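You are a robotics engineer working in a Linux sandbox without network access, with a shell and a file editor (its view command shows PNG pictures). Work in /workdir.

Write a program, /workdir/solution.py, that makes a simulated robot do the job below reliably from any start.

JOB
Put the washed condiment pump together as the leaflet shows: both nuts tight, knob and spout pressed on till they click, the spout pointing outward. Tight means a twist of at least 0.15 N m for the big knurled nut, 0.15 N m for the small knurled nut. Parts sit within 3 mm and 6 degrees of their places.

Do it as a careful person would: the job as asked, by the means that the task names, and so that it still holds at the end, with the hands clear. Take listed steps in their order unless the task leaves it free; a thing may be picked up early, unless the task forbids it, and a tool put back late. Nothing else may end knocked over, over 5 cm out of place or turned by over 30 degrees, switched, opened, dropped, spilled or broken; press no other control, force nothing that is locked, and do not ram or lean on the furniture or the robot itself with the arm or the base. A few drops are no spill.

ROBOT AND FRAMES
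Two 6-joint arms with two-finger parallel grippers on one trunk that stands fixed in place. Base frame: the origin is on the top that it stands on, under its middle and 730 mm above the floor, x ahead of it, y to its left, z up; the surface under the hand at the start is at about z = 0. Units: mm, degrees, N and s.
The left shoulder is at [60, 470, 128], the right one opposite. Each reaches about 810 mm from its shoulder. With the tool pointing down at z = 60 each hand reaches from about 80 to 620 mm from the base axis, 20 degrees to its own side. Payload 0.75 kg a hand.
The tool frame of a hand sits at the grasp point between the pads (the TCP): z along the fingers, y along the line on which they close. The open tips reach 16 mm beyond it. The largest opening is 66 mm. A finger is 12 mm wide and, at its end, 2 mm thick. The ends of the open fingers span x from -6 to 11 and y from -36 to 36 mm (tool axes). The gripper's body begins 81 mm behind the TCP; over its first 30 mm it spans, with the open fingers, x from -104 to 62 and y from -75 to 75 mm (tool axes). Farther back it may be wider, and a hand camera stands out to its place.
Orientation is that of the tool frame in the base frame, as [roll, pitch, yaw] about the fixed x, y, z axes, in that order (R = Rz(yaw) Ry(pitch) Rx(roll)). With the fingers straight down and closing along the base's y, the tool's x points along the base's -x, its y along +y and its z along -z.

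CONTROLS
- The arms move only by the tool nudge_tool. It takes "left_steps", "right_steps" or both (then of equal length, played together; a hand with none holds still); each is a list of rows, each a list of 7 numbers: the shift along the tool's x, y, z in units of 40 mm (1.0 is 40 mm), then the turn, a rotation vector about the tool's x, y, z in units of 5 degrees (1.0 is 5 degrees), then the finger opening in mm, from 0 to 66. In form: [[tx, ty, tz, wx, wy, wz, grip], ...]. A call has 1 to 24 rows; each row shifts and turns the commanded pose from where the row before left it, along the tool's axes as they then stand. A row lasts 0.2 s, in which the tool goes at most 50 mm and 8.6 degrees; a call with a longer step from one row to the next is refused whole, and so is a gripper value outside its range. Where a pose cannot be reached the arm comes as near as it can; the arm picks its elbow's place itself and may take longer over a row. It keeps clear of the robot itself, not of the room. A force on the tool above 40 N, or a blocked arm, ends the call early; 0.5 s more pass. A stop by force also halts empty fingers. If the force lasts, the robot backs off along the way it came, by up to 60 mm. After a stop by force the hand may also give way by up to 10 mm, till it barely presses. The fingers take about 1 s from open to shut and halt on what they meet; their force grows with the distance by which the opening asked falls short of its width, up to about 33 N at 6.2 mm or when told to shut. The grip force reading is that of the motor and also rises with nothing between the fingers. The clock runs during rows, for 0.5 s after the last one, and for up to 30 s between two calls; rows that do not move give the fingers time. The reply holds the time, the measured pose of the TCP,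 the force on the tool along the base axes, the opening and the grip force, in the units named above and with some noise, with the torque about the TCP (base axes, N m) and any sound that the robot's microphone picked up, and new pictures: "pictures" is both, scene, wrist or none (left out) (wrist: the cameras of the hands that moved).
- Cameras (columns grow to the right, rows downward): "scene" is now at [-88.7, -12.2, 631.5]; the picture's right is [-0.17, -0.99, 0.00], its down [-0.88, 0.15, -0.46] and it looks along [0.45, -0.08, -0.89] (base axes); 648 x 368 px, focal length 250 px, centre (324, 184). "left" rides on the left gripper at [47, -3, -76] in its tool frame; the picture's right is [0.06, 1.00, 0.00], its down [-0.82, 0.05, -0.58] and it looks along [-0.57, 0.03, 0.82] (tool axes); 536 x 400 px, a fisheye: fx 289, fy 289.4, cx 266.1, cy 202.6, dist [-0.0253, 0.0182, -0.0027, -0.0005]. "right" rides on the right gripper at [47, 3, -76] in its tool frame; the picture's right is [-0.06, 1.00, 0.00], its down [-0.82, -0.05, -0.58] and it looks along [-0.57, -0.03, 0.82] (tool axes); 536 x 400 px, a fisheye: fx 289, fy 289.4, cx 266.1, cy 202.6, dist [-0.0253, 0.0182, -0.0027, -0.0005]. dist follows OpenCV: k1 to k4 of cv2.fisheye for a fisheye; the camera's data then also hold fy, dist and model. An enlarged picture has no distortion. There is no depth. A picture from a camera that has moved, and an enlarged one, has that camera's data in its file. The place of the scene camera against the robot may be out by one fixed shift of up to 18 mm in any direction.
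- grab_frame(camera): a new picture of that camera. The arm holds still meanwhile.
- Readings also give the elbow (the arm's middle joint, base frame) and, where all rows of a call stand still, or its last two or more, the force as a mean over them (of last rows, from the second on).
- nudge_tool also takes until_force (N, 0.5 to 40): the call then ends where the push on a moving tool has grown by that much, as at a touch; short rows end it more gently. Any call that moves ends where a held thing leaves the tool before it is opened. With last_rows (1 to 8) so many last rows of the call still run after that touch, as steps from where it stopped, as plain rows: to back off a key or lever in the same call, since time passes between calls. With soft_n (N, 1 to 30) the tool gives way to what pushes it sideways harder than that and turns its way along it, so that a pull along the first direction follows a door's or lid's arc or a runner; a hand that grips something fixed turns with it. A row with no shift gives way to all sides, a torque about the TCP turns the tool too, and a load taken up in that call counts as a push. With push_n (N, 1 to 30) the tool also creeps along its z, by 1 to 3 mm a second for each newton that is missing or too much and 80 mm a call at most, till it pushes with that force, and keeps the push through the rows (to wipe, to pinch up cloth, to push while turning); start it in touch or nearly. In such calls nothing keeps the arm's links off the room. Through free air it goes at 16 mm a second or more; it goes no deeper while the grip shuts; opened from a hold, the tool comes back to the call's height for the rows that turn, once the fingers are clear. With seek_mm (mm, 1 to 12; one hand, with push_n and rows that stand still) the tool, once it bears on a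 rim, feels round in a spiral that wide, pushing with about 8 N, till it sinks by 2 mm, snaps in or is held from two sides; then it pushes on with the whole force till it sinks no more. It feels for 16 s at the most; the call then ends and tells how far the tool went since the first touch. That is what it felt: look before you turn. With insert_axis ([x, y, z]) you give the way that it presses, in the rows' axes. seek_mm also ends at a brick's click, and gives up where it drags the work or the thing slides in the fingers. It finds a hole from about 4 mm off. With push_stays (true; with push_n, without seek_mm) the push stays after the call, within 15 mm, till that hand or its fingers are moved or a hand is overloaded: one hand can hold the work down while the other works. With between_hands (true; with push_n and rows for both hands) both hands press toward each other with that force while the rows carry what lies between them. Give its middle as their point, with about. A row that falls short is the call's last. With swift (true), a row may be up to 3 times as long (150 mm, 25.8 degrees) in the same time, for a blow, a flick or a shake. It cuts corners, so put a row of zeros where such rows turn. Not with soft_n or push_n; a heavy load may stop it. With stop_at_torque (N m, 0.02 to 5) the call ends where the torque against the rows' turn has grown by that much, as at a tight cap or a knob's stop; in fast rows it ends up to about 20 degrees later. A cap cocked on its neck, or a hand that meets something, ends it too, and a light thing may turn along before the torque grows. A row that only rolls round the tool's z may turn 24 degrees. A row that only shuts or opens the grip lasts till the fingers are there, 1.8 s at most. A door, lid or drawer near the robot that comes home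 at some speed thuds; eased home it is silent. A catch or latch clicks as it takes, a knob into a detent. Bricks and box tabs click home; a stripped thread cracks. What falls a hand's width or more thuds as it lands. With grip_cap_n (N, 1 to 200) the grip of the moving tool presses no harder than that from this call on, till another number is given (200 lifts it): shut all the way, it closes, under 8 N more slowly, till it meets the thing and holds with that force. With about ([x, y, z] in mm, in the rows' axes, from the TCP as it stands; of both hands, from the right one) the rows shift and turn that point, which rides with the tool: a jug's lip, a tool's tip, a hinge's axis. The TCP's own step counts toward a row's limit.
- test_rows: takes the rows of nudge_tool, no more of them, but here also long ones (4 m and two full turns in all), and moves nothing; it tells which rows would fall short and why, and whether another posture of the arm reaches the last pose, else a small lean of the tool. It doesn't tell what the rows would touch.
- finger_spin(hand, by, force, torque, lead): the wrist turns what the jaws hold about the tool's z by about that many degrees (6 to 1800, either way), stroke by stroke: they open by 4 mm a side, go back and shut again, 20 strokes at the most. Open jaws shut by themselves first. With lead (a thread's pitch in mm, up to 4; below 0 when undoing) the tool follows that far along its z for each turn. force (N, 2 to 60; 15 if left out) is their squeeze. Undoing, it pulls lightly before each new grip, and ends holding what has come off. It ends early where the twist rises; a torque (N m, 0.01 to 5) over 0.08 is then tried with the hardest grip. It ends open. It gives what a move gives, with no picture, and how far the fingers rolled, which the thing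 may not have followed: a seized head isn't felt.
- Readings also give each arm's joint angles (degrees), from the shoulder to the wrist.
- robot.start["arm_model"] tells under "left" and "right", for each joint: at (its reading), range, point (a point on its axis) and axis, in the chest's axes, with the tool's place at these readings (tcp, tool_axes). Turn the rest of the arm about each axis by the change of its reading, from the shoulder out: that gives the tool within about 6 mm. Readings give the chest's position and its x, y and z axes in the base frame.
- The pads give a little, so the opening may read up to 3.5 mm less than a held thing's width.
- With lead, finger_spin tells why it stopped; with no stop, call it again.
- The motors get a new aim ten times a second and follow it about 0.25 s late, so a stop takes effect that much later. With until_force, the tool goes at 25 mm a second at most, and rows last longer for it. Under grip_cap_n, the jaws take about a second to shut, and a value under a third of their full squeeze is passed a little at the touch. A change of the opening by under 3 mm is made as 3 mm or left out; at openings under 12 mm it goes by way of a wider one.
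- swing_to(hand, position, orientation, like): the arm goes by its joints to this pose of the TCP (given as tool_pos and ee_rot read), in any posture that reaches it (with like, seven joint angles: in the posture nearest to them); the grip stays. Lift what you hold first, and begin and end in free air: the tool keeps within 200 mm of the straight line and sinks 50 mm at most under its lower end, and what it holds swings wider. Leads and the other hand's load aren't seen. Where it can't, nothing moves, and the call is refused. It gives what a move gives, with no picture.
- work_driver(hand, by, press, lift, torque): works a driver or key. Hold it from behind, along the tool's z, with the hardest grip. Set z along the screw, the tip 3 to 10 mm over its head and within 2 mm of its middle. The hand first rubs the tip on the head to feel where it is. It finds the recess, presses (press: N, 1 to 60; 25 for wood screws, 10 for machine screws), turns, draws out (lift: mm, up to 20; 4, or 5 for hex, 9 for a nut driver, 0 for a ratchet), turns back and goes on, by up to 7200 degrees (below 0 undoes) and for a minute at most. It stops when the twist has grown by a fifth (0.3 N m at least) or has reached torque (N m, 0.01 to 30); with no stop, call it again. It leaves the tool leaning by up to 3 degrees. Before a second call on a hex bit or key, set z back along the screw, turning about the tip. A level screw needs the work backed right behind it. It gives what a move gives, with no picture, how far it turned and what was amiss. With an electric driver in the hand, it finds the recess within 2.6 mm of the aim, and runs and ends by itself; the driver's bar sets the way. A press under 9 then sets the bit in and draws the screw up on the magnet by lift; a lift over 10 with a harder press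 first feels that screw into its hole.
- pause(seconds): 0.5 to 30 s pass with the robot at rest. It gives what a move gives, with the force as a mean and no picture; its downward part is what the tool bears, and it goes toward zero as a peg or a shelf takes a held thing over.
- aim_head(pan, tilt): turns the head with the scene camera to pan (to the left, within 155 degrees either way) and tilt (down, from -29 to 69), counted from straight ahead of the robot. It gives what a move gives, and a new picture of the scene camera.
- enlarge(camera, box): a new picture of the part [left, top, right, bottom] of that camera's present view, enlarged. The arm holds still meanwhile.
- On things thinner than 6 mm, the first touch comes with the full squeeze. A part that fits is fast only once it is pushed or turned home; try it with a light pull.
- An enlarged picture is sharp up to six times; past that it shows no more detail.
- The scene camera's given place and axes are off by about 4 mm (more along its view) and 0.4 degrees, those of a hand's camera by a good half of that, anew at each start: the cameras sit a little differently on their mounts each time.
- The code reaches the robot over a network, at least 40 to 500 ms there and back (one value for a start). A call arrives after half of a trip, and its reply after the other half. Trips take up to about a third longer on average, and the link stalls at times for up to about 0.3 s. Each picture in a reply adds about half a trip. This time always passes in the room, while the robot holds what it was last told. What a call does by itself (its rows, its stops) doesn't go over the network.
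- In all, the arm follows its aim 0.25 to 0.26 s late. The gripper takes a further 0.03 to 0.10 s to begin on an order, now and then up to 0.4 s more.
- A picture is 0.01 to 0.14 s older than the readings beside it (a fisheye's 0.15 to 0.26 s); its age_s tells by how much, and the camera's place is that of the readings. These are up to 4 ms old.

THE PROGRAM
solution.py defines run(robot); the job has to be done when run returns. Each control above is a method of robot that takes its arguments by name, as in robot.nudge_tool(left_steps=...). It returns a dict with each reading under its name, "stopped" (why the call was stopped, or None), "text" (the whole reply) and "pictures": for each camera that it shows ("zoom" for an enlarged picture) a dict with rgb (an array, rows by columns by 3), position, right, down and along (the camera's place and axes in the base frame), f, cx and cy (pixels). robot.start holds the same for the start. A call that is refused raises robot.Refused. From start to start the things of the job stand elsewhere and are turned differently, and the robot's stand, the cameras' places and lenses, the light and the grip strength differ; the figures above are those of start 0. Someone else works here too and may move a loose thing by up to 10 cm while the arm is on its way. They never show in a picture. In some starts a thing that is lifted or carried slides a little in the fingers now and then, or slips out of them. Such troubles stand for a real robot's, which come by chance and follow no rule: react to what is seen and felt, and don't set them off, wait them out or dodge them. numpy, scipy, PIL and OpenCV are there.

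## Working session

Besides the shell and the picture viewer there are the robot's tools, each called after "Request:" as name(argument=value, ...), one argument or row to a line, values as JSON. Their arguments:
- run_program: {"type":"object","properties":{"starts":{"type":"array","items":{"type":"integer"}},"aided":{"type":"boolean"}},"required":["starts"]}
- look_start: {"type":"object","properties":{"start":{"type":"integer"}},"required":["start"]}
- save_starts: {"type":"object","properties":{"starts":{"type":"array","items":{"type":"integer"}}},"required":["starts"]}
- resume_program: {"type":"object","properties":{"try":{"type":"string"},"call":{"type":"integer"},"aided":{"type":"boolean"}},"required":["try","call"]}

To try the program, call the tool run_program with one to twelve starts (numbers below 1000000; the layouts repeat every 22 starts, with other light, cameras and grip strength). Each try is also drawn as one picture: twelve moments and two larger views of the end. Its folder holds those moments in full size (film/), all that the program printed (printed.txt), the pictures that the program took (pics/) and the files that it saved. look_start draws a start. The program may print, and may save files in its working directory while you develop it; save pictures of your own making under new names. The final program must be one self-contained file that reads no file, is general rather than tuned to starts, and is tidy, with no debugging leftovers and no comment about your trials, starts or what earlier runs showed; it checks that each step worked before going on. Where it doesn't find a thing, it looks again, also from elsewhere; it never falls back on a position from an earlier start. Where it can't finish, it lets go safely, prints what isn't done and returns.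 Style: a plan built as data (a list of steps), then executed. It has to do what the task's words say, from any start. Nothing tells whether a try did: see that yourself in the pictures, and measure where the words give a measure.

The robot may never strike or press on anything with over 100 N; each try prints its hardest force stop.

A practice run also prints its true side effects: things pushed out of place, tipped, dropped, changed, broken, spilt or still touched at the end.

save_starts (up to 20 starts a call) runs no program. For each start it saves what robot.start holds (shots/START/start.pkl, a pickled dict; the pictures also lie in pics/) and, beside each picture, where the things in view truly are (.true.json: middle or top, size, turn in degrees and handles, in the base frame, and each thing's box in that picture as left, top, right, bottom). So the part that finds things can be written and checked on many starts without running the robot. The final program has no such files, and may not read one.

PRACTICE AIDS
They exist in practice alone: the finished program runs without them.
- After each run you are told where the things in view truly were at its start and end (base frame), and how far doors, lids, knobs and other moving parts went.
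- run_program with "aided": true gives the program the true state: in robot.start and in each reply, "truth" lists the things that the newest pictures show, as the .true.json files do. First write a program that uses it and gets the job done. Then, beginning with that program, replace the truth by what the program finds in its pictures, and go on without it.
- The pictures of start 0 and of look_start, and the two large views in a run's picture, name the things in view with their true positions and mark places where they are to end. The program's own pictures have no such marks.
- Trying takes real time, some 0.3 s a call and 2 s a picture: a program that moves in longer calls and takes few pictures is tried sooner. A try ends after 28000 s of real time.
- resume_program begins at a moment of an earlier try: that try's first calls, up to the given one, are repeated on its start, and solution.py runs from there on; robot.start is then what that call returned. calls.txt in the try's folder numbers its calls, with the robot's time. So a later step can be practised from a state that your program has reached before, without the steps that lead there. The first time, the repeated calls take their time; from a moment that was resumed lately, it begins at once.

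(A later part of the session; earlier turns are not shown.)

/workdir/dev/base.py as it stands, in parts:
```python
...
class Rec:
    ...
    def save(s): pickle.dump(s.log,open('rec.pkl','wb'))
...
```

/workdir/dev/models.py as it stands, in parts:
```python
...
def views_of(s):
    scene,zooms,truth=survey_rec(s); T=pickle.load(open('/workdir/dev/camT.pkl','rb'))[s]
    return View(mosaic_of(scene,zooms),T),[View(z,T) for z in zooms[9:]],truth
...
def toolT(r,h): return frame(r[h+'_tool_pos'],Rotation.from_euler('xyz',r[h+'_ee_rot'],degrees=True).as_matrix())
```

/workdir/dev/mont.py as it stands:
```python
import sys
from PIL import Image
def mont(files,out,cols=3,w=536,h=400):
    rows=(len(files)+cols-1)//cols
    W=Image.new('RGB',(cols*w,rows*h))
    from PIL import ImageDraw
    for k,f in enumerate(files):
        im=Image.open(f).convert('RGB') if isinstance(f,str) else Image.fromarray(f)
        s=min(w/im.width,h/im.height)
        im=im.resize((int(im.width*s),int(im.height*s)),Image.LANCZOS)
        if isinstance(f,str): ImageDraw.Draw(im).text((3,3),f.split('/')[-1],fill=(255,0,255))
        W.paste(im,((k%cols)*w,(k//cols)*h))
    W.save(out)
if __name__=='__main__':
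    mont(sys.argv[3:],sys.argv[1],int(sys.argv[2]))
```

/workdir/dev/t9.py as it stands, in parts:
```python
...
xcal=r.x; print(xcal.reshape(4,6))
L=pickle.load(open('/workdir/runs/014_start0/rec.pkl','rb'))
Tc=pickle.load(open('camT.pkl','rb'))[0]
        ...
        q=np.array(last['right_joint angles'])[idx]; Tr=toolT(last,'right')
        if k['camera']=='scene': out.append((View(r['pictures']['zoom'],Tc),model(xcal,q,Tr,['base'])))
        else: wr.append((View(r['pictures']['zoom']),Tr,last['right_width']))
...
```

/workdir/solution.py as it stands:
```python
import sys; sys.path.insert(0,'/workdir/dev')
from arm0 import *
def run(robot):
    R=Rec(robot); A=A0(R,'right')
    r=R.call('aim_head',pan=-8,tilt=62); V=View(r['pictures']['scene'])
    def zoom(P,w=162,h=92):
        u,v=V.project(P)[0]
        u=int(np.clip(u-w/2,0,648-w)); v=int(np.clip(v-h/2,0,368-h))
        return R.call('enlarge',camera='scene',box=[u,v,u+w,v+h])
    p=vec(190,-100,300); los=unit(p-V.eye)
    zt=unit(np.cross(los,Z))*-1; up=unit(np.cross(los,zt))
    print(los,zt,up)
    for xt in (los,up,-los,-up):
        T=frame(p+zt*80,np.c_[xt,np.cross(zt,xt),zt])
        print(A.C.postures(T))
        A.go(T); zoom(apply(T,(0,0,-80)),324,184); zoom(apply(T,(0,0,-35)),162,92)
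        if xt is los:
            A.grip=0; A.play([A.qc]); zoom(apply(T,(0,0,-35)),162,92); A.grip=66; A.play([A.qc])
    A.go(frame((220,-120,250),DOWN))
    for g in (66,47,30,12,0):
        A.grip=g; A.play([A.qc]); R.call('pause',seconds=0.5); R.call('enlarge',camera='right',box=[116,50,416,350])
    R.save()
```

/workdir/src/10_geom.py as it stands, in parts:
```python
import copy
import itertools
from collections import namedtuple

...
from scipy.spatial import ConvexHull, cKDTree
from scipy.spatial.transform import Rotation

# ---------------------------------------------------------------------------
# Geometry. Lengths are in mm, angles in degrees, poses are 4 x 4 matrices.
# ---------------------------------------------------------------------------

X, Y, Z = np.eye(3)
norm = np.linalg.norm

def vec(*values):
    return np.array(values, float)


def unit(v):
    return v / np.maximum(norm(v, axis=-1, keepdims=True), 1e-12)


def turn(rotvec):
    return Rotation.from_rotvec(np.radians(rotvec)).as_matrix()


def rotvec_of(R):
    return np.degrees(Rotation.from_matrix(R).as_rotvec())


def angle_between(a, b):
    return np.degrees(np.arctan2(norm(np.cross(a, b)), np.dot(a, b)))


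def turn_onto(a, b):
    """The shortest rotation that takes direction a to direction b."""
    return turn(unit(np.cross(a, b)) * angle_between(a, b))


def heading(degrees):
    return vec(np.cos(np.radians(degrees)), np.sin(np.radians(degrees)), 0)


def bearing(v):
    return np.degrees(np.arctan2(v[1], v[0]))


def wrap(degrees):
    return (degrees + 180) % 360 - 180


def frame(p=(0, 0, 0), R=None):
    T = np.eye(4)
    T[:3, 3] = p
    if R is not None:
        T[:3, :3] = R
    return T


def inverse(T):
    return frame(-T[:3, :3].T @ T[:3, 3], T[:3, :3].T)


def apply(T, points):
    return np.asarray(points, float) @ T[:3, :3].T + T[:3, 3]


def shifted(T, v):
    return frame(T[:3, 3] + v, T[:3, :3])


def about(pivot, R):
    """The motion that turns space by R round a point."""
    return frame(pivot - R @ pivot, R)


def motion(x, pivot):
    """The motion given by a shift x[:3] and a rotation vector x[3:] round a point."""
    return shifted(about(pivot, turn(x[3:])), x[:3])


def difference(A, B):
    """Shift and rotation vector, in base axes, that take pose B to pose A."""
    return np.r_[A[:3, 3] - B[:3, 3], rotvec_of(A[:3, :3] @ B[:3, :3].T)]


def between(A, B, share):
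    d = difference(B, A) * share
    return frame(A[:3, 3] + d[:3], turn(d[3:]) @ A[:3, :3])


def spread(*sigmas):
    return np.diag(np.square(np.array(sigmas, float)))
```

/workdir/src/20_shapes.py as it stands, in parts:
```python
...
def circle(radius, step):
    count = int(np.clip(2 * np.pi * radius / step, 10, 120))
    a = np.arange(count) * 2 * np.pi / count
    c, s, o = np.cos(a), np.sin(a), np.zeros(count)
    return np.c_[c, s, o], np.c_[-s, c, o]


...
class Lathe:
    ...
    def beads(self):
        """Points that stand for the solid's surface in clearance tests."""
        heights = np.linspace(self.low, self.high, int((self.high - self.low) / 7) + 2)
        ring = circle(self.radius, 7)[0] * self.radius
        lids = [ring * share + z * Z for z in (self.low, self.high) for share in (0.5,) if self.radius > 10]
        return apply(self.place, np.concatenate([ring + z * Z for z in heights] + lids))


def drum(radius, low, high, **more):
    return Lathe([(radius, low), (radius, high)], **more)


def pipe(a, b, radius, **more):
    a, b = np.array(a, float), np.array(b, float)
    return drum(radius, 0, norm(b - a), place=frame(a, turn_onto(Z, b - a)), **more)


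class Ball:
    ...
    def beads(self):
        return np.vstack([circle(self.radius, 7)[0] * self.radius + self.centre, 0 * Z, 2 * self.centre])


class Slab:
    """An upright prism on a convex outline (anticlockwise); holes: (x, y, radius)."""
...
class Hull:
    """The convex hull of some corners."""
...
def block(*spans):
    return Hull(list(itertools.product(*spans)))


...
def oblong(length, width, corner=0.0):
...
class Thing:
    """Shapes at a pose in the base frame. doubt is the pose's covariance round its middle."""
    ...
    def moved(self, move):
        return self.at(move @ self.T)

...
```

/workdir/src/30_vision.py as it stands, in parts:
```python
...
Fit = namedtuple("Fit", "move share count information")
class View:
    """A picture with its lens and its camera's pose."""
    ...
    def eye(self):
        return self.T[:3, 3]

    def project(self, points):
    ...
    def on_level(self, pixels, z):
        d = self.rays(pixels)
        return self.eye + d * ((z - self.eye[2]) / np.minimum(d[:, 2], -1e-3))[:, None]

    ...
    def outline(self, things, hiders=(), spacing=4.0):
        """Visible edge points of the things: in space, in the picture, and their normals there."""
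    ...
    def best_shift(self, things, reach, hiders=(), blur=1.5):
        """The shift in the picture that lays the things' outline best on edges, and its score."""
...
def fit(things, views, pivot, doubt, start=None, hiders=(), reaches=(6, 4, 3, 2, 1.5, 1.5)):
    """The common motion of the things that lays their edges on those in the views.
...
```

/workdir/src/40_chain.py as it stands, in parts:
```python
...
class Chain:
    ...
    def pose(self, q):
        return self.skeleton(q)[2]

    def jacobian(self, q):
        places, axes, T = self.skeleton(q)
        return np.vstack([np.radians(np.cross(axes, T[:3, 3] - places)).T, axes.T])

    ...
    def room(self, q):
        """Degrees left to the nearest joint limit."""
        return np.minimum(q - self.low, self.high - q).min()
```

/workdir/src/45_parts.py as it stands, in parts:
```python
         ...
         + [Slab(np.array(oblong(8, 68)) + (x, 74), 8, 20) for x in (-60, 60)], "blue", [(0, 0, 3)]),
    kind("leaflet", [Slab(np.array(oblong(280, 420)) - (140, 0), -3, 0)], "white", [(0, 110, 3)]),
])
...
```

```bash
cd /workdir; python - <<'E'
import re
s=open('src/45_parts.py').read()
s=s.replace('Slab(np.array(oblong(280, 420)) - (140, 0), -3, 0)], "white", [(0, 110, 3)])','Slab(np.array(oblong(300, 420)) - (150, 0), -3, 0)], "white", [(0, 119.5, 3)])')
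s=s[:s.index('TRUNK = ')]+'''FOOT = Thing("trunk foot", [drum(50.3, 0, 32.6, rims=(False, True))], frame((1.8, 0.3, 0)))
POLE = Thing("trunk", [pipe((0, 0, 30), (-150, 0, 560), 30)])
ARM_BASE = Thing("arm base", [Slab([111 * heading(22.5 + 45 * k)[:2] for k in range(8)], 0, 20), drum(72, 20, 150)])
'''
open('src/45_parts.py','w').write(s)
s=open('src/30_vision.py').read()
s=s.rstrip()+'''


def sight(things, view, pivot, doubt, hiders=(), rolls=(0,)):
    """Like fit, but it first searches the picture as widely as the doubt asks for."""
    points, pixels, _ = view.outline(things, hiders)
    if len(points) < 8:
        return Fit(np.eye(4), 0.0, 0, np.zeros((6, 6)))
    spot = points[np.argmin(norm(pixels - pixels.mean(0), axis=1))]
    J = np.transpose([view.project(apply(motion(0.01 * e, pivot), spot))[0] - view.project(spot)[0]
                      for e in np.eye(6)]) * 100
    scatter = J @ doubt @ J.T + 0.01 * np.eye(2)
    reach = min(3 * np.sqrt(np.linalg.eigvalsh(scatter)[-1]), 120)
    trials = []
    for roll in rolls:
        spun = about(view.eye, turn(unit(spot - view.eye) * roll))
        shift, score = view.best_shift([thing.moved(spun) for thing in things], reach, hiders, 3 if reach > 25 else 1.5)
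        trials.append((score, motion(doubt @ J.T @ np.linalg.solve(scatter, shift), pivot) @ spun))
    move = max(trials, key=lambda trial: trial[0])[1]
    start = np.r_[apply(move, pivot) - pivot, rotvec_of(move[:3, :3])]
    reaches = [r for r in (12, 9, 6, 4) if r < reach / 3] + [3, 2, 1.5, 1.5]
    return fit(things, [view], pivot, doubt, start, hiders, reaches)


'''
open('src/30_vision.py','w').write(s)
E
cat > src/50_arm.py <<'E'


# ---------------------------------------------------------------------------
# An arm: where its tool truly is, and how to get it where it should be.
# ---------------------------------------------------------------------------

FRICTION = vec(0.12, 0.6, 0.45, 0.2, 0.25, 0.08)
TIP = 16.5
PAD = vec(1.5, 0, 0)
WIDEST = 66.0
HAND = [block((-18, 18), (-75, 75), (-100, -76)), block((-110, -60), (-28, 28), (-135, -98)),
        block((38, 62), (-14, 14), (-94, -68)), block((-62, 45), (-22, 22), (-130, -84)),
        block((-35, 35), (-32, 32), (-210, -130))]


def finger(side, opening):
    sections = ((TIP, (-3, 6.5), (0, 1.5)), (-35, (-20, 22), (2, 24)), (-52, (-25, 27), (4, 27)),
                (-78, (-20, 20), (7, 27)))
    return Hull([(x, side * (opening / 2 + u), z) for z, xs, us in sections for x in xs for u in us])


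@functools.lru_cache(maxsize=None)
def gripper(opening):
    return Thing("gripper", [finger(1, opening), finger(-1, opening), *HAND])


class Link:
    """The robot's controls, and its latest readings."""

    def __init__(self, robot):
        self.robot, self.now = robot, robot.start

    def __call__(self, control, **arguments):
        reply = getattr(self.robot, control)(**arguments)
        self.now = {**self.now, **reply}
        return reply


class Arm:
    """errors holds the offsets of the joints, of the arm's base and of the camera's mount, as the
    camera has shown them so far. lag is how far the joints' aims lie from where they come to rest."""

    def __init__(self, link, side):
        self.link, self.side = link, side
        start = link.robot.start
        self.chain = Chain(start["arm_model"][side], start["chest position"])
        self.aim = self.read_pose
        self.lag = np.zeros(6)
        self.grip = min(WIDEST, self.width)
        self.mount = inverse(self.read_pose) @ View(start["pictures"][side]).told
        self.errors = np.zeros(18)
        self.doubt = spread(1.5, 1.5, 1.5, 3, 3, 3, 5, 5, 5, 0.3, 0.3, 0.3, 2.5, 2.5, 2.5, 0.3, 0.3, 0.3)
        self.held = None

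    def reading(self, name):
        return np.array(self.link.now[f"{self.side}_{name}"], float)

    @property
    def width(self):
        return float(self.reading("width"))

    @property
    def read_pose(self):
        return frame(self.reading("tool_pos"), Rotation.from_euler("xyz", self.reading("ee_rot"), True).as_matrix())

    @property
    def q(self):
        """The joint angles, made finer by the tool's reading."""
        q = self.reading("joint angles")[JOINTS] * self.chain.signs
        weight = vec(1, 1, 1, 1.4, 1.4, 1.4) * 0.7
        J = self.chain.jacobian(q) * weight[:, None]
        return q + np.linalg.solve(J.T @ J + np.eye(6), J.T @ (difference(self.read_pose, self.chain.pose(q)) * weight))

    def pose_at(self, q, errors=None):
        errors = self.errors if errors is None else errors
        return motion(errors[6:12], self.chain.shoulder) @ self.chain.pose(q + errors[:6])

    def camera_at(self, q, errors=None):
        errors = self.errors if errors is None else errors
        return self.pose_at(q, errors) @ self.mount @ motion(errors[12:], 0 * Z)

    @property
    def tool(self):
        return self.pose_at(self.q)

    @property
    def hand(self):
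        return gripper(round(self.width)).at(self.tool)

    @property
    def load(self):
        """The held thing, in the base frame."""
        return self.held.moved(self.tool)

    def postures(self, T):
        nominal = inverse(motion(self.errors[6:12], self.chain.shoulder)) @ T
        found = [np.r_[q[:5] - self.errors[:5], wrap(q[5] - self.errors[5])] for q in self.chain.postures(nominal)]
        return [q for q in found if self.chain.room(q) > 3]

    def line(self, q, T, mm=10.0):
        """Joint angles along the straight way from posture q to a pose, or None."""
        begin, path = self.pose_at(q), [q]
        way = difference(T, begin)
        count = int(max(norm(way[:3]) / mm, norm(way[3:]) / 5)) + 1
        for k in range(count):
            near = [p for p in self.postures(between(begin, T, (k + 1) / count)) if np.abs(p - path[-1]).max() < 25]
            if not near:
                return None
            path.append(near[0])
        return path[1:]

    def sweep(self, a, b, mm=30.0):
        """Joint angles along the way from one posture to another."""
        poses = [self.chain.pose(q) for q in np.linspace(a, b, 9)]
        steps = np.array([difference(*pair) for pair in zip(poses, poses[1:])])
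        count = int(8 * max(norm(steps[:, :3], axis=1).max() / mm, norm(steps[:, 3:], axis=1).max() / 6)) + 1
        return list(np.linspace(a, b, count + 1)[1:])

    def play(self, aims, **options):
        """Sends the tool's aim through the poses."""
        rows = []
        for aim in aims:
            step, self.aim = inverse(self.aim) @ aim, aim
            row = np.r_[step[:3, 3] / 40, rotvec_of(step[:3, :3]) / 5]
            pieces = int(max(norm(row[:3]) / 1.2, norm(row[3:]) / 1.7)) + 1
            for k in range(pieces):
                piece = inverse(between(np.eye(4), step, k / pieces)) @ between(np.eye(4), step, (k + 1) / pieces)
                rows.append([*(piece[:3, 3] / 40).tolist(), *(rotvec_of(piece[:3, :3]) / 5).tolist(), self.grip])
        for first in range(0, len(rows), 24):
            reply = self.link("nudge_tool", **{f"{self.side}_steps": rows[first:first + 24]}, **options)
            if reply["stopped"]:
                break
        return reply

    def follow(self, path, learn=0.7, **options):
        """Drives the joints along a path, each aimed ahead by its friction."""
        steps = np.diff([self.q, *path], axis=0)
        ahead = FRICTION * np.clip(steps / 0.03, -1, 1)
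        aims = [self.q + ahead[0], *(path + ahead)]
        reply = self.play([self.chain.pose(q + self.lag) for q in aims], **options)
        if not reply["stopped"]:
            self.lag = self.lag + learn * (path[-1] - self.q)
        return reply

    def rest(self):
        """Takes the strain off the joints, so that they do not creep."""
        self.play([self.chain.pose(self.q + self.lag)])

    def glide(self, T, mm=10.0, **options):
        path = self.line(self.q, T, mm)
        if path is None:
            raise Setback("the arm does not reach there")
        return self.follow(path, **options)

    def settle(self, T, mm=0.6, tries=5):
        for _ in range(tries):
            if norm(T[:3, 3] - self.tool[:3, 3]) < mm:
                break
            self.glide(T)

    def set_grip(self, opening, **options):
        self.grip = float(np.clip(opening, 0, WIDEST))
        return self.play([self.aim], **options)

    def view(self, around=None):
        """A picture from the hand's camera: whole, or enlarged round some points."""
        camera = self.camera_at(self.q)
        if around is None:
            return View(self.link("grab_frame", camera=self.side)["pictures"][self.side], camera)
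        whole = View(self.link.robot.start["pictures"][self.side], camera)
        pixels = np.clip(whole.project(around), 0, whole.size)
        half = np.clip(np.ptp(pixels, axis=0).max() / 2 + 15, 60, 150)
        middle = np.clip((pixels.min(0) + pixels.max(0)) / 2, half, whole.size - half)
        box = [int(edge) for edge in (*(middle - half), *(middle + half))]
        view = View(self.link("enlarge", camera=self.side, box=box)["pictures"]["zoom"])
        told = self.read_pose @ self.mount
        view.T = camera @ frame(R=(inverse(told) @ view.told)[:3, :3])
        return view

    def calibrate(self, view, things, hiders, rolls=(0,)):
        """Corrects the arm's errors, and the view's pose, by things whose places are known."""
        q = self.q
        camera = self.camera_at(q)
        H = np.transpose([difference(self.camera_at(q, self.errors + 0.01 * e), camera) * 100 for e in np.eye(18)])
        lever = np.eye(6)
        lever[:3, 3:] = np.radians(np.cross(np.eye(3), view.eye - view.on_level(view.centre, 0)[0])).T
        doubt = H @ self.doubt @ H.T + spread(0.3, 0.3, 0.3, 0.08, 0.08, 0.08) \
            + lever @ spread(0.5, 0.5, 0.4, 0.15, 0.15, 0.2) @ lever.T
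        found = sight(things, view, view.eye, doubt, hiders, rolls)
        if found.share < 0.55 or found.count < 60:
            return found
        shown = difference(inverse(found.move) @ camera, camera)
        gain = self.doubt @ H.T
        self.errors = self.errors + gain @ np.linalg.solve(doubt, shown)
        self.doubt = self.doubt - gain @ found.information @ np.linalg.solve(np.eye(6) + doubt @ found.information, gain.T)
        view.T = self.camera_at(q) @ inverse(camera) @ view.T
        return found
E
python - <<'E'
s=open('/workdir/src/10_geom.py').read()
s=s.replace("import copy\n","import copy\nimport functools\n")
s=s.replace('''from scipy.spatial.transform import Rotation

''','''from scipy.spatial.transform import Rotation


class Setback(Exception):
    """A try went wrong; the message says how."""


''')
open('/workdir/src/10_geom.py','w').write(s)
import pickle,numpy as np
L=pickle.load(open('/workdir/runs/014_start0/rec.pkl','rb'))
z=L[-1][2]['pictures']['zoom']; print({k:v for k,v in z.items() if k!='rgb'},z['rgb'].shape)
print({k:v for k,v in L[0][2]['pictures']['right'].items() if k!='rgb'})
print(L[-2][2]['text'])
E
```

```text
{'position': array([ 175.5, -112.7,  322.1]), 'right': array([ 0.054 ,  0.9985, -0.0087]), 'down': array([ 0.8175, -0.0392,  0.5746]), 'along': array([ 0.5734, -0.0382, -0.8184]), 'f': 412.9, 'cx': 268.1, 'cy': 273.6, 'age_s': 0.225} (536, 536, 3)
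{'position': array([ 211.3, -394.9,  391.3]), 'right': array([ 0.0588,  0.9982, -0.0061]), 'down': array([ 0.8221, -0.045 ,  0.5675]), 'along': array([ 0.5663, -0.0384, -0.8233]), 'f': 289.0, 'cx': 266.1, 'cy': 202.6, 'fy': 289.4, 'dist': array([-0.0253,  0.0182, -0.0027, -0.0005]), 'model': 'fisheye', 'age_s': 0.214}
time_s: 49.2
left_tool_pos: [394.9, 469.7, 203.1]
left_ee_rot: [179.9, -0.7, 180.0]
left_ft_force: [-0.5, 0.0, 1.2]
left_mean force: [0.41, 0.04, 0.04]
left_moment: [0.0, 0.02, 0.0]
left_width: 66.0
left_gripper_force: 0.0
left_joint angles: [0.1, -3.9, 0.0, 99.4, -0.1, 85.3, 0.1]
left_elbow: [98.9, 469.9, 431.0]
right_tool_pos: [222.0, -116.7, 247.4]
right_ee_rot: [-179.5, 0.0, -179.7]
right_ft_force: [-0.2, -0.4, 0.2]
right_mean force: [0.0, 0.2, 0.1]
right_moment: [0.03, -0.06, -0.04]
right_width: 0.0
right_gripper_force: 25.5
right_joint angles: [65.4, 6.2, 0.0, 78.6, -0.2, 95.7, 65.1]
right_elbow: [98.0, -386.8, 420.1]
chest position: [0.1, -0.1, 128.0]
chest axes: [[1.0, 0.0, 0.0], [0.0, 1.0, 0.0], [0.0, 0.0, 1.0]]
head pan, tilt: [-8.1, 62.0]
```

```bash
cd /workdir/dev; python - <<'E'
from models import *
for d in sorted(glob.glob('../runs/0*/rec.pkl')):
    L=pickle.load(open(d,'rb')); last=L[0][2]
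    for n,k,r in L:
        if 'right_tool_pos' in r: last=r
        if n=='enlarge' and k['camera']!='scene':
            h=k['camera']; V=View(r['pictures']['zoom']); m0=inverse(toolT(L[0][2],h))@View(L[0][2]['pictures'][h]).told
            print(d[8:19],k['box'],V.focal,V.centre,V.size,difference(inverse(toolT(last,h))@V.told,m0))
E
```

```text
005_start0/ [166, 100, 366, 300] [705.6 705.6] [267.6 274.8] [536. 536.] [-0.18 -0.15 -0.13 -0.06  0.01  0.07]
014_start0/ [116, 50, 416, 350] [412.9 412.9] [267.6 273.1] [536. 536.] [ 0.15 -0.21 -0.27  0.01 -0.01  0.07]
014_start0/ [116, 50, 416, 350] [412.9 412.9] [267.6 273.1] [536. 536.] [-0.04 -0.17  0.   -0.05  0.08  0.03]
014_start0/ [116, 50, 416, 350] [412.9 412.9] [267.6 273.1] [536. 536.] [-0.08 -0.35 -0.13 -0.01  0.    0.  ]
014_start0/ [116, 50, 416, 350] [412.9 412.9] [267.6 273.1] [536. 536.] [-0.03 -0.42 -0.18  0.03  0.07  0.02]
014_start0/ [116, 50, 416, 350] [412.9 412.9] [267.6 273.1] [536. 536.] [-0.17 -0.52 -0.22 -0.02  0.02  0.02]
```

```bash
cd /workdir; python - <<'E'
s=open('src/50_arm.py').read()
s=s.replace('''        self.mount = inverse(self.read_pose) @ View(start["pictures"][side]).told
''','''        self.lens = View(start["pictures"][side])
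        self.mount = inverse(self.read_pose) @ self.lens.told
''')
s=s.replace('''        whole = View(self.link.robot.start["pictures"][self.side], camera)
        pixels = np.clip(whole.project(around), 0, whole.size)
''','''        self.lens.T, size = camera, self.lens.size
        pixels = np.clip(self.lens.project(around), 0, size)
''').replace("half, whole.size - half)","half, size - half)")
open('src/50_arm.py','w').write(s)
E
cat > dev/build.py <<'E'
import glob,sys
src=''.join(open(f).read() for f in sorted(glob.glob('/workdir/src/[0-9]*.py')))
for f in sys.argv[1:]: src+='\n\n'+open('/workdir/dev/'+f).read()
open('/workdir/solution.py','w').write(src); compile(src,'solution.py','exec'); print(len(src.splitlines()),'lines')
E
cat > dev/dbg.py <<'E'
import pickle, time, sys, os
from PIL import Image
np.set_printoptions(precision=2,suppress=True,linewidth=200)
LOG=open('log.txt','a'); T0=time.time(); NCALL=[0]; NPIC=[0]
def log(*a): print('[%d %.0fs]'%(NCALL[0],time.time()-T0),*a,file=LOG,flush=True)
_call=Link.__call__
def _logged(self,control,**k):
    r=_call(self,control,**k); NCALL[0]+=1
    if r.get('stopped'): log('STOPPED',control,r['stopped'])
    for line in r['text'].split('\n'):
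        if not line.startswith(('left','right','chest','head pan','time_s')) and 'times; it has' not in line and line.strip(): log('TEXT',control,line)
    return r
Link.__call__=_logged
def snap(view,groups,tag,hiders=()):
    im=np.clip(view.image,0,255).astype(np.uint8).copy()
    for things,color in zip(groups,[(255,0,255),(0,255,0),(255,255,0)]):
        if not things: continue
        for p in view.outline(things,[h for h in hiders if h not in things],6.0)[1]:
            cv2.circle(im,(int(p[0]*16),int(p[1]*16)),14,color,-1,cv2.LINE_AA,4)
    NPIC[0]+=1; name='d%03d_%s.jpg'%(NPIC[0],tag.replace(' ','_')); Image.fromarray(im).save(name,quality=88); return name
E
cat > dev/p1.py <<'E'
def known_world(s):
    sys.path.insert(0,'/workdir/dev'); import models as m
    M,Zs,truth=m.views_of(s); W={}
    names={'pump body':'body','big knurled nut':'big nut','small knurled nut':'small nut','plunger knob':'knob','pump spout':'spout'}
    for o in truth:
        n=names.get(o['name'],o['name'])
        if n=='portion collar': n='second collar' if 'first collar' in W else 'first collar'
        if n not in KINDS: continue
        c=np.array(o['centre']); t=KINDS[n].thing
        if o['tilt']==0: T=frame((c[0],c[1],o['foot_top_z'][0]),turn(Z*o['yaw']))
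        else:
            R=turn(Z*(o['yaw']+180))@turn(Y*178); T=frame(c-R@t.centre,R)
        best=None
        for R in ([np.eye(3)] if n not in('spout','spring') else [turn(Z*a) for a in range(0,360,30 if n=='spring' else 180)]):
            u=t.at(about(c,R)@T); F=sight([u],M,u.middle,spread(1,1,.1,.05,.05,3) if n!='spout' else spread(3,3,.5,1,1,3))
            if best is None or F.share>best[0]: best=(F.share,u.moved(F.move))
        W[n]=best[1]; log(n,round(best[0],2),W[n].T[:3,3])
    t=KINDS['peg board'].thing; best=None
    for yaw in range(-110,-70,4):
        u=t.at(frame((344,35,0),turn(Z*yaw))); F=sight([u],M,u.middle,spread(12,12,.1,.05,.05,3))
        if best is None or F.share>best[0]: best=(F.share,u.moved(F.move))
    W['peg board']=best[1]; log('peg',best[0],best[1].T[:3,3])
    return W
def run(robot):
    link=Link(robot); A=Arm(link,'right'); W=known_world(0)
    for k,(p,yaw,tilt) in enumerate([((300,-230,290),0,0),((330,-200,230),80,0),((300,-60,200),170,15),((260,-330,170),-70,20),((420,-130,220),40,-15),((200,-150,140),20,10)]):
        T=frame(p,turn(Z*yaw)@turn(Y*tilt)@DOWN); q=min(A.postures(T),key=lambda q:np.abs(q-A.q).sum())
        A.follow(A.sweep(A.q,q)); e=difference(A.tool,T); A.rest()
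        V=A.view(); things=list(W.values()); before=A.camera_at(A.q)
        F=A.calibrate(V,things,[A.hand],(-6,-3,0,3,6) if k==0 else (0,))
        log('cal',e,round(F.share,2),F.count,difference(A.camera_at(A.q),before),snap(V,[things,[A.hand]],'cal',[A.hand]))
    log(A.errors.reshape(3,6),np.sqrt(np.diag(A.doubt)).reshape(3,6))
    for n in ('knob','big nut','plunger'):
        V=A.view(W[n].beads()); log(V.focal,V.centre,V.size,difference(inverse(A.read_pose)@V.told,A.mount)); snap(V,[list(W.values())],'zoom',[A.hand])
    rng=np.random.default_rng(0)
    for p in ((330,-100,200),(440,-120,200)):
      for i in range(5):
        T=frame(p,turn(Z*rng.uniform(0,90))@DOWN); out=[]
        A.follow(A.sweep(A.q,A.postures(shifted(T,vec(*rng.normal(size=2)*30,50)))[0]))
        for h in (25,14,8,3,-3):
            A.glide(shifted(T,h*Z)); out.append(difference(A.tool,shifted(T,h*Z))[:3])
        log(*out,difference(A.tool,T)[3:])
    A.link=None; pickle.dump((A,W),open('state.pkl','wb')) if False else None
E
python dev/build.py dbg.py p1.py
```

```text
967 lines
```

Request:
run_program(
  starts=[0],
  aided=true,
)

```text
start 0: the program crashed; ended at 84 s after 58 calls; force stops 0; side effects: none; picture: runs/015_start0/film.png
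truly, at the start (base frame, mm): pump body middle [364.0, -208.0, 64.0], turned -5.0 degrees; inlet ball middle [406.0, -9.0, 18.0], turned 36.0 degrees; outlet ball middle [464.0, -43.0, 7.0], turned -135.0 degrees; spring middle [428.0, 75.0, 37.0], turned -17.0 degrees; plunger middle [116.0, 1.0, 49.0], turned -24.0 degrees; cover plate middle [451.0, -407.0, 24.0], turned -91.0 degrees; portion collar middle [267.0, -455.0, 16.0], turned 30.0 degrees; portion collar middle [467.0, -265.0, 8.0], turned 19.0 degrees; big knurled nut middle [231.0, -126.0, 11.0], turned -151.0 degrees; small knurled nut middle [331.0, -313.0, 15.0], turned -177.0 degrees; plunger knob middle [213.0, -224.0, 13.0], turned 66.0 degrees; pump spout middle [511.0, 121.0, 17.0], turned 95.0 degrees; divider middle [334.0, 380.0, 36.0], turned -90.0 degrees; dispenser lid middle [439.0, 540.0, 18.0], turned -90.0 degrees; divider middle [334.0, 347.0, 36.0], turned -90.0 degrees; label dispenser middle [304.0, 540.0, 35.0], turned -90.0 degrees
truly, at the end (base frame, mm): pump body middle [364.0, -208.0, 64.0], turned -5.0 degrees; inlet ball middle [406.0, -9.0, 18.0], turned 36.0 degrees; outlet ball middle [464.0, -43.0, 7.0], turned -135.0 degrees; spring middle [428.0, 75.0, 37.0], turned -17.0 degrees; plunger middle [116.0, 1.0, 49.0], turned -24.0 degrees; cover plate middle [451.0, -407.0, 24.0], turned -91.0 degrees; portion collar middle [267.0, -455.0, 16.0], turned 30.0 degrees; portion collar middle [467.0, -265.0, 8.0], turned 19.0 degrees; big knurled nut middle [231.0, -126.0, 11.0], turned -151.0 degrees; small knurled nut middle [331.0, -313.0, 15.0], turned -177.0 degrees; plunger knob middle [213.0, -224.0, 13.0], turned 66.0 degrees; pump spout middle [511.0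, 121.0, 17.0], turned 95.0 degrees; divider middle [334.0, 380.0, 36.0], turned -90.0 degrees; leaflet middle [608.0, -170.0, 133.0], turned -90.0 degrees; dispenser lid middle [439.0, 540.0, 18.0], turned -90.0 degrees; divider middle [334.0, 347.0, 36.0], turned -90.0 degrees
Traceback (most recent call last):
  File "solution.py", line 963, in run
    A.follow(A.sweep(A.q,A.postures(shifted(T,vec(*rng.normal(size=2)*30,50)))[0]))
                         ~~~~~~~~~~~~~~~~~~~~~~~~~~~~~~~~~~~~~~~~~~~~~~~~~~~~~^^^
IndexError: list index out of range
```

```bash
cd /workdir/runs/015_start0; cat log.txt; python ../../dev/mont.py ../../pics/a.png 3 d0*.jpg
```

```text
[0 1s] body 0.89 [ 363.3  -207.37   -0.01]
[0 1s] inlet ball 0.74 [405.91  -8.74   8.  ]
[0 1s] outlet ball 1.0 [464.49 -43.05   0.  ]
[0 1s] spring 0.59 [426.94  75.17   7.99]
[0 1s] plunger 0.85 [116.72   1.52  -0.  ]
[0 1s] cover plate 0.96 [ 450.97 -406.71   19.99]
[0 1s] first collar 0.94 [ 266.98 -455.07    8.  ]
[0 1s] second collar 0.84 [ 467.16 -265.62    0.  ]
[0 1s] big nut 0.95 [ 231.02 -125.99   -0.01]
[0 1s] small nut 0.91 [ 330.95 -312.96    7.99]
[0 1s] knob 0.92 [ 211.99 -223.05   -0.02]
[0 1s] spout 0.88 [515.89  93.11  34.6 ]
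[0 1s] drying board 0.61 [ 376.67 -405.21   -0.01]
[0 2s] peg 0.8573717948717948 [354.78  73.41  -0.04]
[3 5s] TEXT grab_frame taken
[3 5s] cal [ 0.23  0.81 -0.1  -0.6   0.44  0.11] 0.0 0 [0. 0. 0. 0. 0. 0.] d001_cal.jpg
[6 9s] TEXT grab_frame taken
[6 9s] cal [-0.81 -0.02 -3.58 -0.22  0.13 -0.09] 0.0 0 [0. 0. 0. 0. 0. 0.] d002_cal.jpg
[9 14s] TEXT grab_frame taken
[9 14s] cal [ 1.13  0.42 -0.59 -0.23 -0.45 -0.17] 0.0 0 [0. 0. 0. 0. 0. 0.] d003_cal.jpg
[13 22s] TEXT grab_frame taken
[13 22s] cal [-0.61  0.5   0.98  0.74 -0.96  0.2 ] 0.0 0 [0. 0. 0. 0. 0. 0.] d004_cal.jpg
[16 26s] TEXT grab_frame taken
[16 26s] cal [ 1.21  1.19 -3.29 -0.7   0.72 -0.37] 0.0 0 [0. 0. 0. 0. 0. 0.] d005_cal.jpg
[19 30s] TEXT grab_frame taken
[19 30s] cal [ 2.22 -0.88  0.41 -0.12 -0.28  0.14] 0.0 0 [0. 0. 0. 0. 0. 0.] d006_cal.jpg
[19 30s] [[0. 0. 0. 0. 0. 0.]
 [0. 0. 0. 0. 0. 0.]
 [0. 0. 0. 0. 0. 0.]] [[1.5 1.5 1.5 3.  3.  3. ]
 [5.  5.  5.  0.3 0.3 0.3]
 [2.5 2.5 2.5 0.3 0.3 0.3]]
[20 31s] [956. 956.] [662.5 641.5] [536. 536.] [-0.62 -0.38 -0.45 -0.    0.03  0.03]
[21 32s] [1208.7 1208.7] [166.8 438.1] [536. 536.] [-0.62 -0.38 -0.45 -0.    0.03  0.03]
[22 33s] [476.4 476.4] [-277.4  560.7] [536. 536.] [-0.62 -0.38 -0.45 -0.    0.03  0.03]
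[28 39s] [-0.69  0.51 -4.18] [-0.29 -0.17 -0.89] [ 0.02  0.42 -0.89] [0.7 0.8 2.7] [ 0.01 -0.19 -1.  ] [-0.1   0.07  0.21]
[34 44s] [ 1.93 -0.57 -1.18] [ 0.51 -0.2  -0.51] [ 0.72 -1.   -0.69] [-0.77  0.6  -0.3 ] [ 0.13 -0.18  0.01] [ 0.07  0.07 -0.23]
[40 50s] [ 0.09  0.57 -0.61] [ 0.5   0.29 -1.79] [-0.37  0.53  0.11] [ 0.98 -0.7   1.39] [ 0.29 -0.81 -1.32] [ 0.11 -0.08 -0.1 ]
[46 55s] [-0.9   0.59  3.5 ] [ 0.6   0.5  -3.01] [0.22 0.22 1.1 ] [-0.6  0.4 -1.2] [-0.3  -0.4  -0.38] [-0.14  0.13 -0.02]
[52 60s] [-1.27 -0.26  1.62] [-1.79  0.29  0.71] [ 0.12 -0.08 -0.09] [-0.29  0.49 -1.09] [ 0.92 -1.09 -2.19] [-0.15  0.15 -0.12]
[58 67s] [1.48 1.7  2.78] [-0.6  -0.32 -5.19] [-0.67 -1.79 -1.59] [-0.67  0.92 -0.78] [ 0.28 -0.74 -2.1 ] [-0.17 -0.07  0.04]
```

View /workdir/pics/a.png

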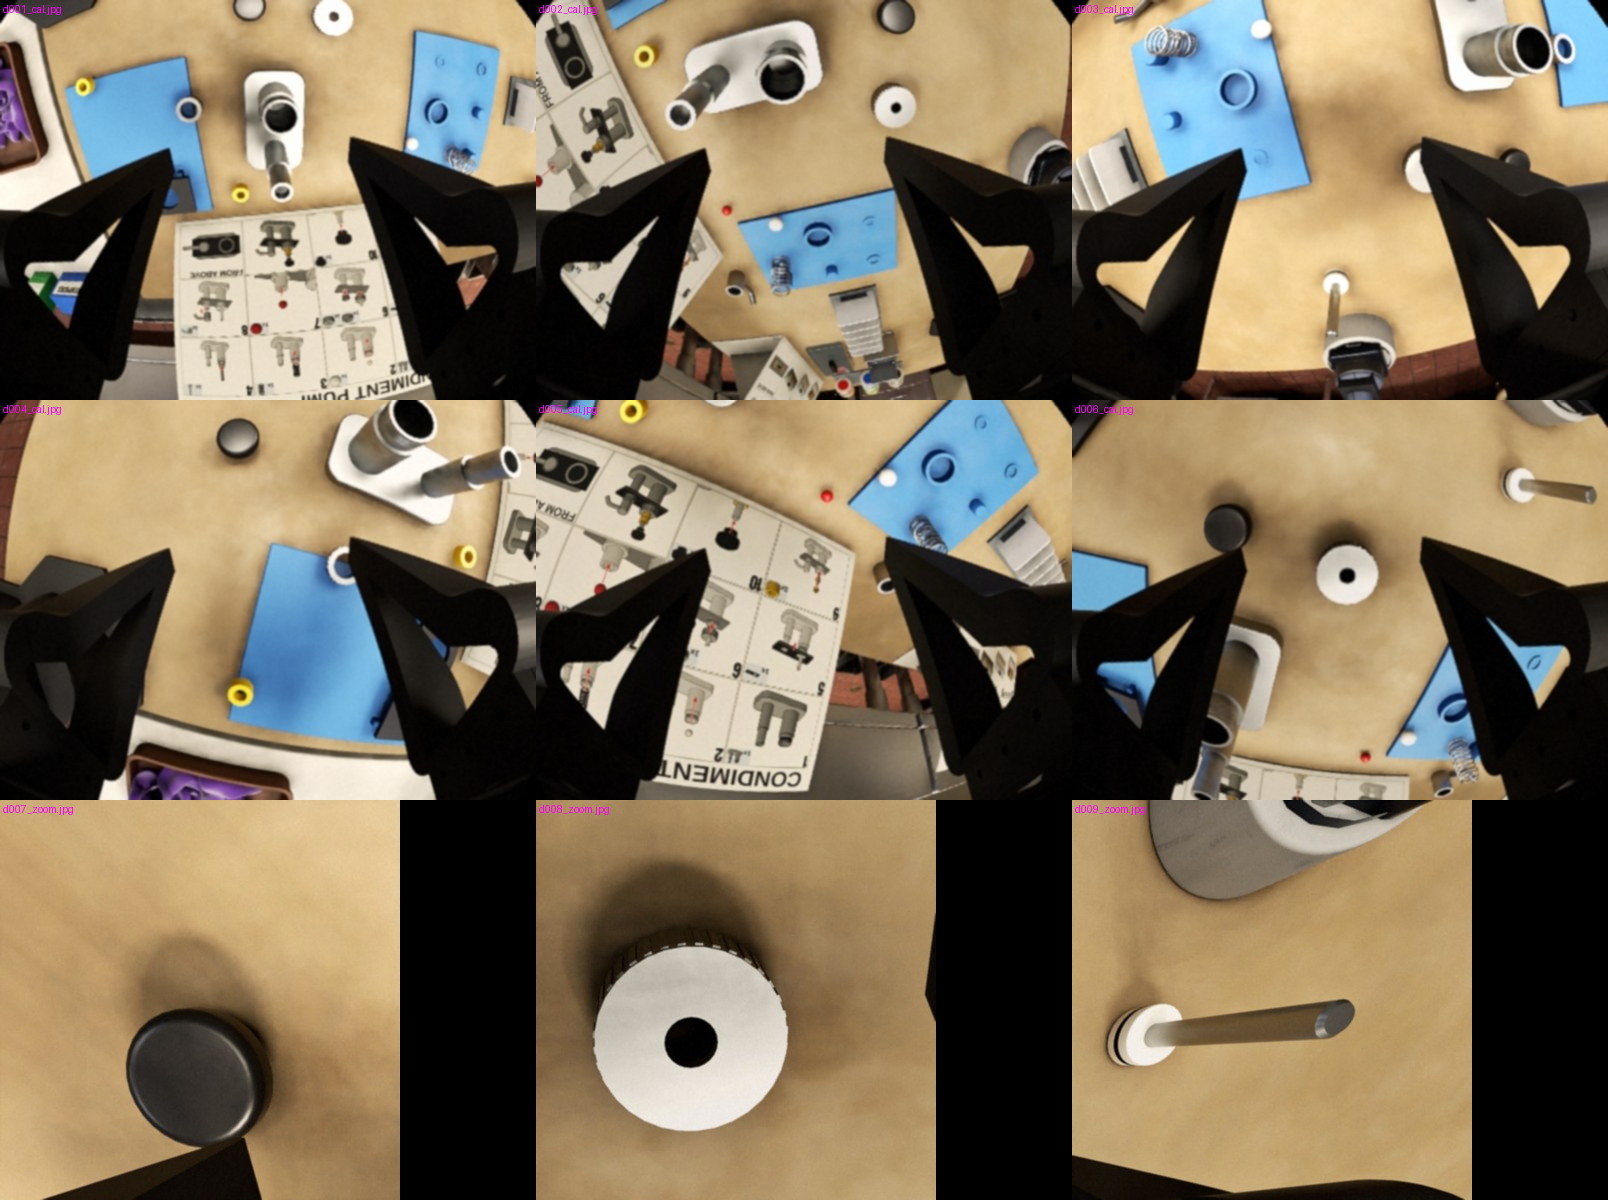

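```bash
cd /workdir; python - <<'E'
s=open('src/50_arm.py').read()
s=s.replace('''@functools.lru_cache(maxsize=None)
def gripper(opening):
    return Thing("gripper", [finger(1, opening), finger(-1, opening), *HAND])
''','''@functools.lru_cache(maxsize=None)
def jaws(opening):
    return Thing("fingers", [finger(1, opening), finger(-1, opening)])
''')
s=s.replace('''    def hand(self):
        return gripper(round(self.width)).at(self.tool)''','''    def fingers(self):
        return jaws(round(self.width)).at(self.tool)''')
s=s.replace('''        view = View(self.link("enlarge", camera=self.side, box=box)["pictures"]["zoom"])
        told = self.read_pose @ self.mount
        view.T = camera @ frame(R=(inverse(told) @ view.told)[:3, :3])
        return view
''','''        return View(self.link("enlarge", camera=self.side, box=box)["pictures"]["zoom"], camera)
''')
open('src/50_arm.py','w').write(s)
s=open('dev/p1.py').read()
s=s[:s.index('def run(robot)')]
open('dev/known.py','w').write(s+'''
def save(tag,A,W):
    link=A.link; A.link=None; d=dict(A.__dict__); A.link=link
    d['chain']=None; d['lens']=None; d['held']=None if A.held is None else (A.held.name,A.held.T)
    pickle.dump((d,{n:t.T for n,t in W.items()},NCALL[0]),open('state_%s.pkl'%tag,'wb')); log('SAVED',tag)
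def restore(robot,path,s=0):
    d,Ts,n=pickle.load(open('/workdir/runs/'+path,'rb')); NCALL[0]=n
    link=Link(robot); now=robot.start
    class Fake: start=pickle.load(open('/workdir/shots/%d/start.pkl'%s,'rb'))
    fl=Link(Fake); A=Arm(fl,'right'); 
    for k,v in d.items():
        if k not in('chain','lens','link'): setattr(A,k,v)
    if A.held is not None: A.held=KINDS[A.held[0]].thing.at(A.held[1])
    A.link=link; link.now={**Fake.start,**now}
    return A,{n:KINDS[n].thing.at(T) for n,T in Ts.items()}
''')
E
cat > dev/p2.py <<'E'
PUMP=['body']
def others(W,*but): return [t for n,t in W.items() if n not in but]
def goto(A,T,lift=8):
    q=min(A.postures(T),key=lambda q:np.abs(q-A.q).sum()); up=vec(0,-lift,0,0,0,0); a=A.q
    A.follow(A.sweep(a,a+up)+A.sweep(a+up,q+up)+A.sweep(q+up,q))
def calib(A,W):
    for k,(p,yaw,tilt) in enumerate([((300,-230,290),0,0),((330,-200,230),80,0),((300,-60,200),170,15),((260,-330,170),-70,20),((200,-150,140),20,10)]):
        T=frame(p,turn(Z*yaw)@turn(Y*tilt)@DOWN); goto(A,T,0); A.rest()
        V=A.view(); things=list(W.values()); before=A.camera_at(A.q)
        F=A.calibrate(V,things,[A.fingers],(-6,-3,0,3,6) if k==0 else (0,))
        log('cal',round(F.share,2),F.count,difference(A.camera_at(A.q),before),snap(V,[things,[A.fingers]],'cal',[A.fingers]))
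    log(A.errors.reshape(3,6))
def top(thing,tips,yaw):
    R=thing.T[:3,:3]@turn(Z*yaw)@DOWN
    return frame(apply(thing.T,(0,0,tips+TIP))-R@PAD,R)
def pick(A,W,name,tips,yaw,opening,force=200):
    R=W[name].T[:3,:3]; yaw=yaw-(bearing(R[:,0]) if name!='cover plate' else 0)
    T=top(W[name],tips,yaw); A.grip=opening
    goto(A,shifted(T,60*Z)); A.rest()
    V=A.view(); before=A.camera_at(A.q); F=A.calibrate(V,list(W.values()),[A.fingers]); log('cal',round(F.share,2),F.count,difference(A.camera_at(A.q),before))
    t=W[name]; V=A.view(t.beads()); F=sight([t],V,t.middle,spread(2,2,.5,.3,.3,1 if name in('cover plate','spout') else .01 if name!='spring' else 10),[A.fingers]+others(W,name))
    W[name]=t.moved(F.move); log('see',name,round(F.share,2),F.count,difference(W[name].T,t.T),snap(V,[[W[name]],[A.fingers]],name,[A.fingers]))
    T=top(W[name],tips,yaw)
    for h in (25,10,4): A.glide(shifted(T,h*Z))
    A.settle(T,1.0); A.rest(); log('at',difference(A.tool,T))
    A.set_grip(0,grip_cap_n=force); log('width',A.width,A.reading('gripper_force'),difference(A.tool,T))
    A.held=W.pop(name).moved(inverse(A.tool))
    A.glide(shifted(T,40*Z)); A.rest(); inhand(A,W)
def inhand(A,W,V=None):
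    t=A.load; V=V or A.view(t.beads()); F=sight([t],V,A.tool[:3,3],spread(1.5,1.5,1.5,1.5,1.5,1 if t.name in('cover plate','spout') else .01 if t.name!='spring' else 5),[A.fingers])
    new=t.moved(F.move).moved(inverse(A.tool)); log('held',round(F.share,2),F.count,difference(new.T,A.held.T),'mid',new.middle,'axis',new.axis,snap(V,[[t.moved(F.move)],[A.fingers]],'held',[A.fingers])); A.held=new
def lookpump(A,W,tag='pump'):
    things=[W[n] for n in PUMP]; hid=[A.fingers]+([A.load] if A.held else [])
    V=A.view(np.concatenate([t.beads() for t in things])); F=sight(things,V,W['body'].middle,spread(1.5,1.5,.7,.2,.2,.5),hid)
    log('pump',round(F.share,2),F.count,difference(F.move@W['body'].T,W['body'].T))
    for n in PUMP: W[n]=W[n].moved(F.move)
    log(snap(V,[[W[n] for n in PUMP],[A.load] if A.held else []],tag,hid))
def carry_pose(A,W,spot,z,yaw):
    B=W['body'].T; R=turn_onto(turn(Z*yaw)@DOWN@A.held.axis,B[:3,2])@turn(Z*yaw)@DOWN
    return frame(apply(B,spot+z*Z)-R@A.held.T[:3,3],R)
def where(A,W,spot): 
    p=apply(inverse(W['body'].T),A.load.T[:3,3])-spot; return np.r_[p,angle_between(A.load.axis,W['body'].axis)]
def down(A,W,spot,yaw,zs,**k):
    for z in zs:
        A.glide(carry_pose(A,W,spot,z,yaw),**k); log('  z',z,where(A,W,spot),A.reading('ft_force'))
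def release(A,W,by=10,up=60):
    A.rest(); t=A.load; A.set_grip(A.width+by); A.held=None; W[t.name]=t
    A.glide(shifted(A.tool,up*Z)); A.rest()
def run(robot):
    link=Link(robot); A=Arm(link,'right'); W=known_world(0); calib(A,W); save('cal',A,W)
    pick(A,W,'inlet ball',4,90,40)
    goto(A,carry_pose(A,W,BARREL,140,90),12); A.rest(); lookpump(A,W)
    down(A,W,BARREL,90,(120,108,100)); release(A,W,4); W['inlet ball']=W['inlet ball'].at(W['body'].T@frame(BARREL+18*Z)); lookpump(A,W)
    pick(A,W,'spring',42,90,50,10)
    goto(A,carry_pose(A,W,BARREL,135,90),14); A.rest(); lookpump(A,W)
    down(A,W,BARREL,90,(120,112,102,85,70)); release(A,W,6); W['spring']=W['spring'].at(W['body'].T@frame(BARREL+30*Z)); lookpump(A,W)
    pick(A,W,'plunger',72,90,40); save('plunger',A,W)
    goto(A,carry_pose(A,W,BARREL,130,90),14); A.rest(); lookpump(A,W); inhand(A,W)
    down(A,W,BARREL,90,(118,111,102,95,88),learn=0.5)
    A.rest(); lookpump(A,W); save('in',A,W)
E
python dev/build.py dbg.py known.py p2.py
```

```text
1021 lines
```

Request:
run_program(
  starts=[0],
  aided=true,
)

```text
start 0: the program crashed; ended at 66 s after 44 calls; force stops 0; side effects: none; picture: runs/016_start0/film.png
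truly, at the start (base frame, mm): pump body middle [364.0, -208.0, 64.0], turned -5.0 degrees; inlet ball middle [406.0, -9.0, 18.0], turned 36.0 degrees; outlet ball middle [464.0, -43.0, 7.0], turned -135.0 degrees; spring middle [428.0, 75.0, 37.0], turned -17.0 degrees; plunger middle [116.0, 1.0, 49.0], turned -24.0 degrees; cover plate middle [451.0, -407.0, 24.0], turned -91.0 degrees; portion collar middle [267.0, -455.0, 16.0], turned 30.0 degrees; portion collar middle [467.0, -265.0, 8.0], turned 19.0 degrees; big knurled nut middle [231.0, -126.0, 11.0], turned -151.0 degrees; small knurled nut middle [331.0, -313.0, 15.0], turned -177.0 degrees; plunger knob middle [213.0, -224.0, 13.0], turned 66.0 degrees; pump spout middle [511.0, 121.0, 17.0], turned 95.0 degrees; divider middle [334.0, 380.0, 36.0], turned -90.0 degrees; dispenser lid middle [439.0, 540.0, 18.0], turned -90.0 degrees; divider middle [334.0, 347.0, 36.0], turned -90.0 degrees; label dispenser middle [304.0, 540.0, 35.0], turned -90.0 degrees
truly, at the end (base frame, mm): pump body middle [364.0, -208.0, 64.0], turned -5.0 degrees; inlet ball middle [335.0, -205.0, 28.0], turned 52.0 degrees; outlet ball middle [464.0, -43.0, 7.0], turned -135.0 degrees; spring middle [428.0, 76.0, 37.0], turned -16.0 degrees; plunger middle [116.0, 1.0, 49.0], turned -24.0 degrees; cover plate middle [451.0, -407.0, 24.0], turned -91.0 degrees; portion collar middle [267.0, -455.0, 16.0], turned 30.0 degrees; portion collar middle [467.0, -265.0, 8.0], turned 19.0 degrees; big knurled nut middle [231.0, -126.0, 11.0], turned -151.0 degrees; small knurled nut middle [331.0, -313.0, 15.0], turned -177.0 degrees; plunger knob middle [213.0, -224.0, 13.0], turned 66.0 degrees; pump spout middle [511.0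, 121.0, 17.0], turned 95.0 degrees; divider middle [334.0, 380.0, 36.0], turned -90.0 degrees; dispenser lid middle [439.0, 540.0, 18.0], turned -90.0 degrees; divider middle [334.0, 347.0, 36.0], turned -90.0 degrees; label dispenser middle [304.0, 540.0, 35.0], turned -90.0 degrees
Traceback (most recent call last):
  File "solution.py", line 1015, in run
    pick(A,W,'spring',42,90,50,10)
    ~~~~^^^^^^^^^^^^^^^^^^^^^^^^^^
  File "solution.py", line 980, in pick
    goto(A,shifted(T,60*Z)); A.rest()
    ~~~~^^^^^^^^^^^^^^^^^^^
  File "solution.py", line 965, in goto
    q=min(A.postures(T),key=lambda q:np.abs(q-A.q).sum()); up=vec(0,-lift,0,0,0,0); a=A.q
ValueError: min() iterable argument is empty
```

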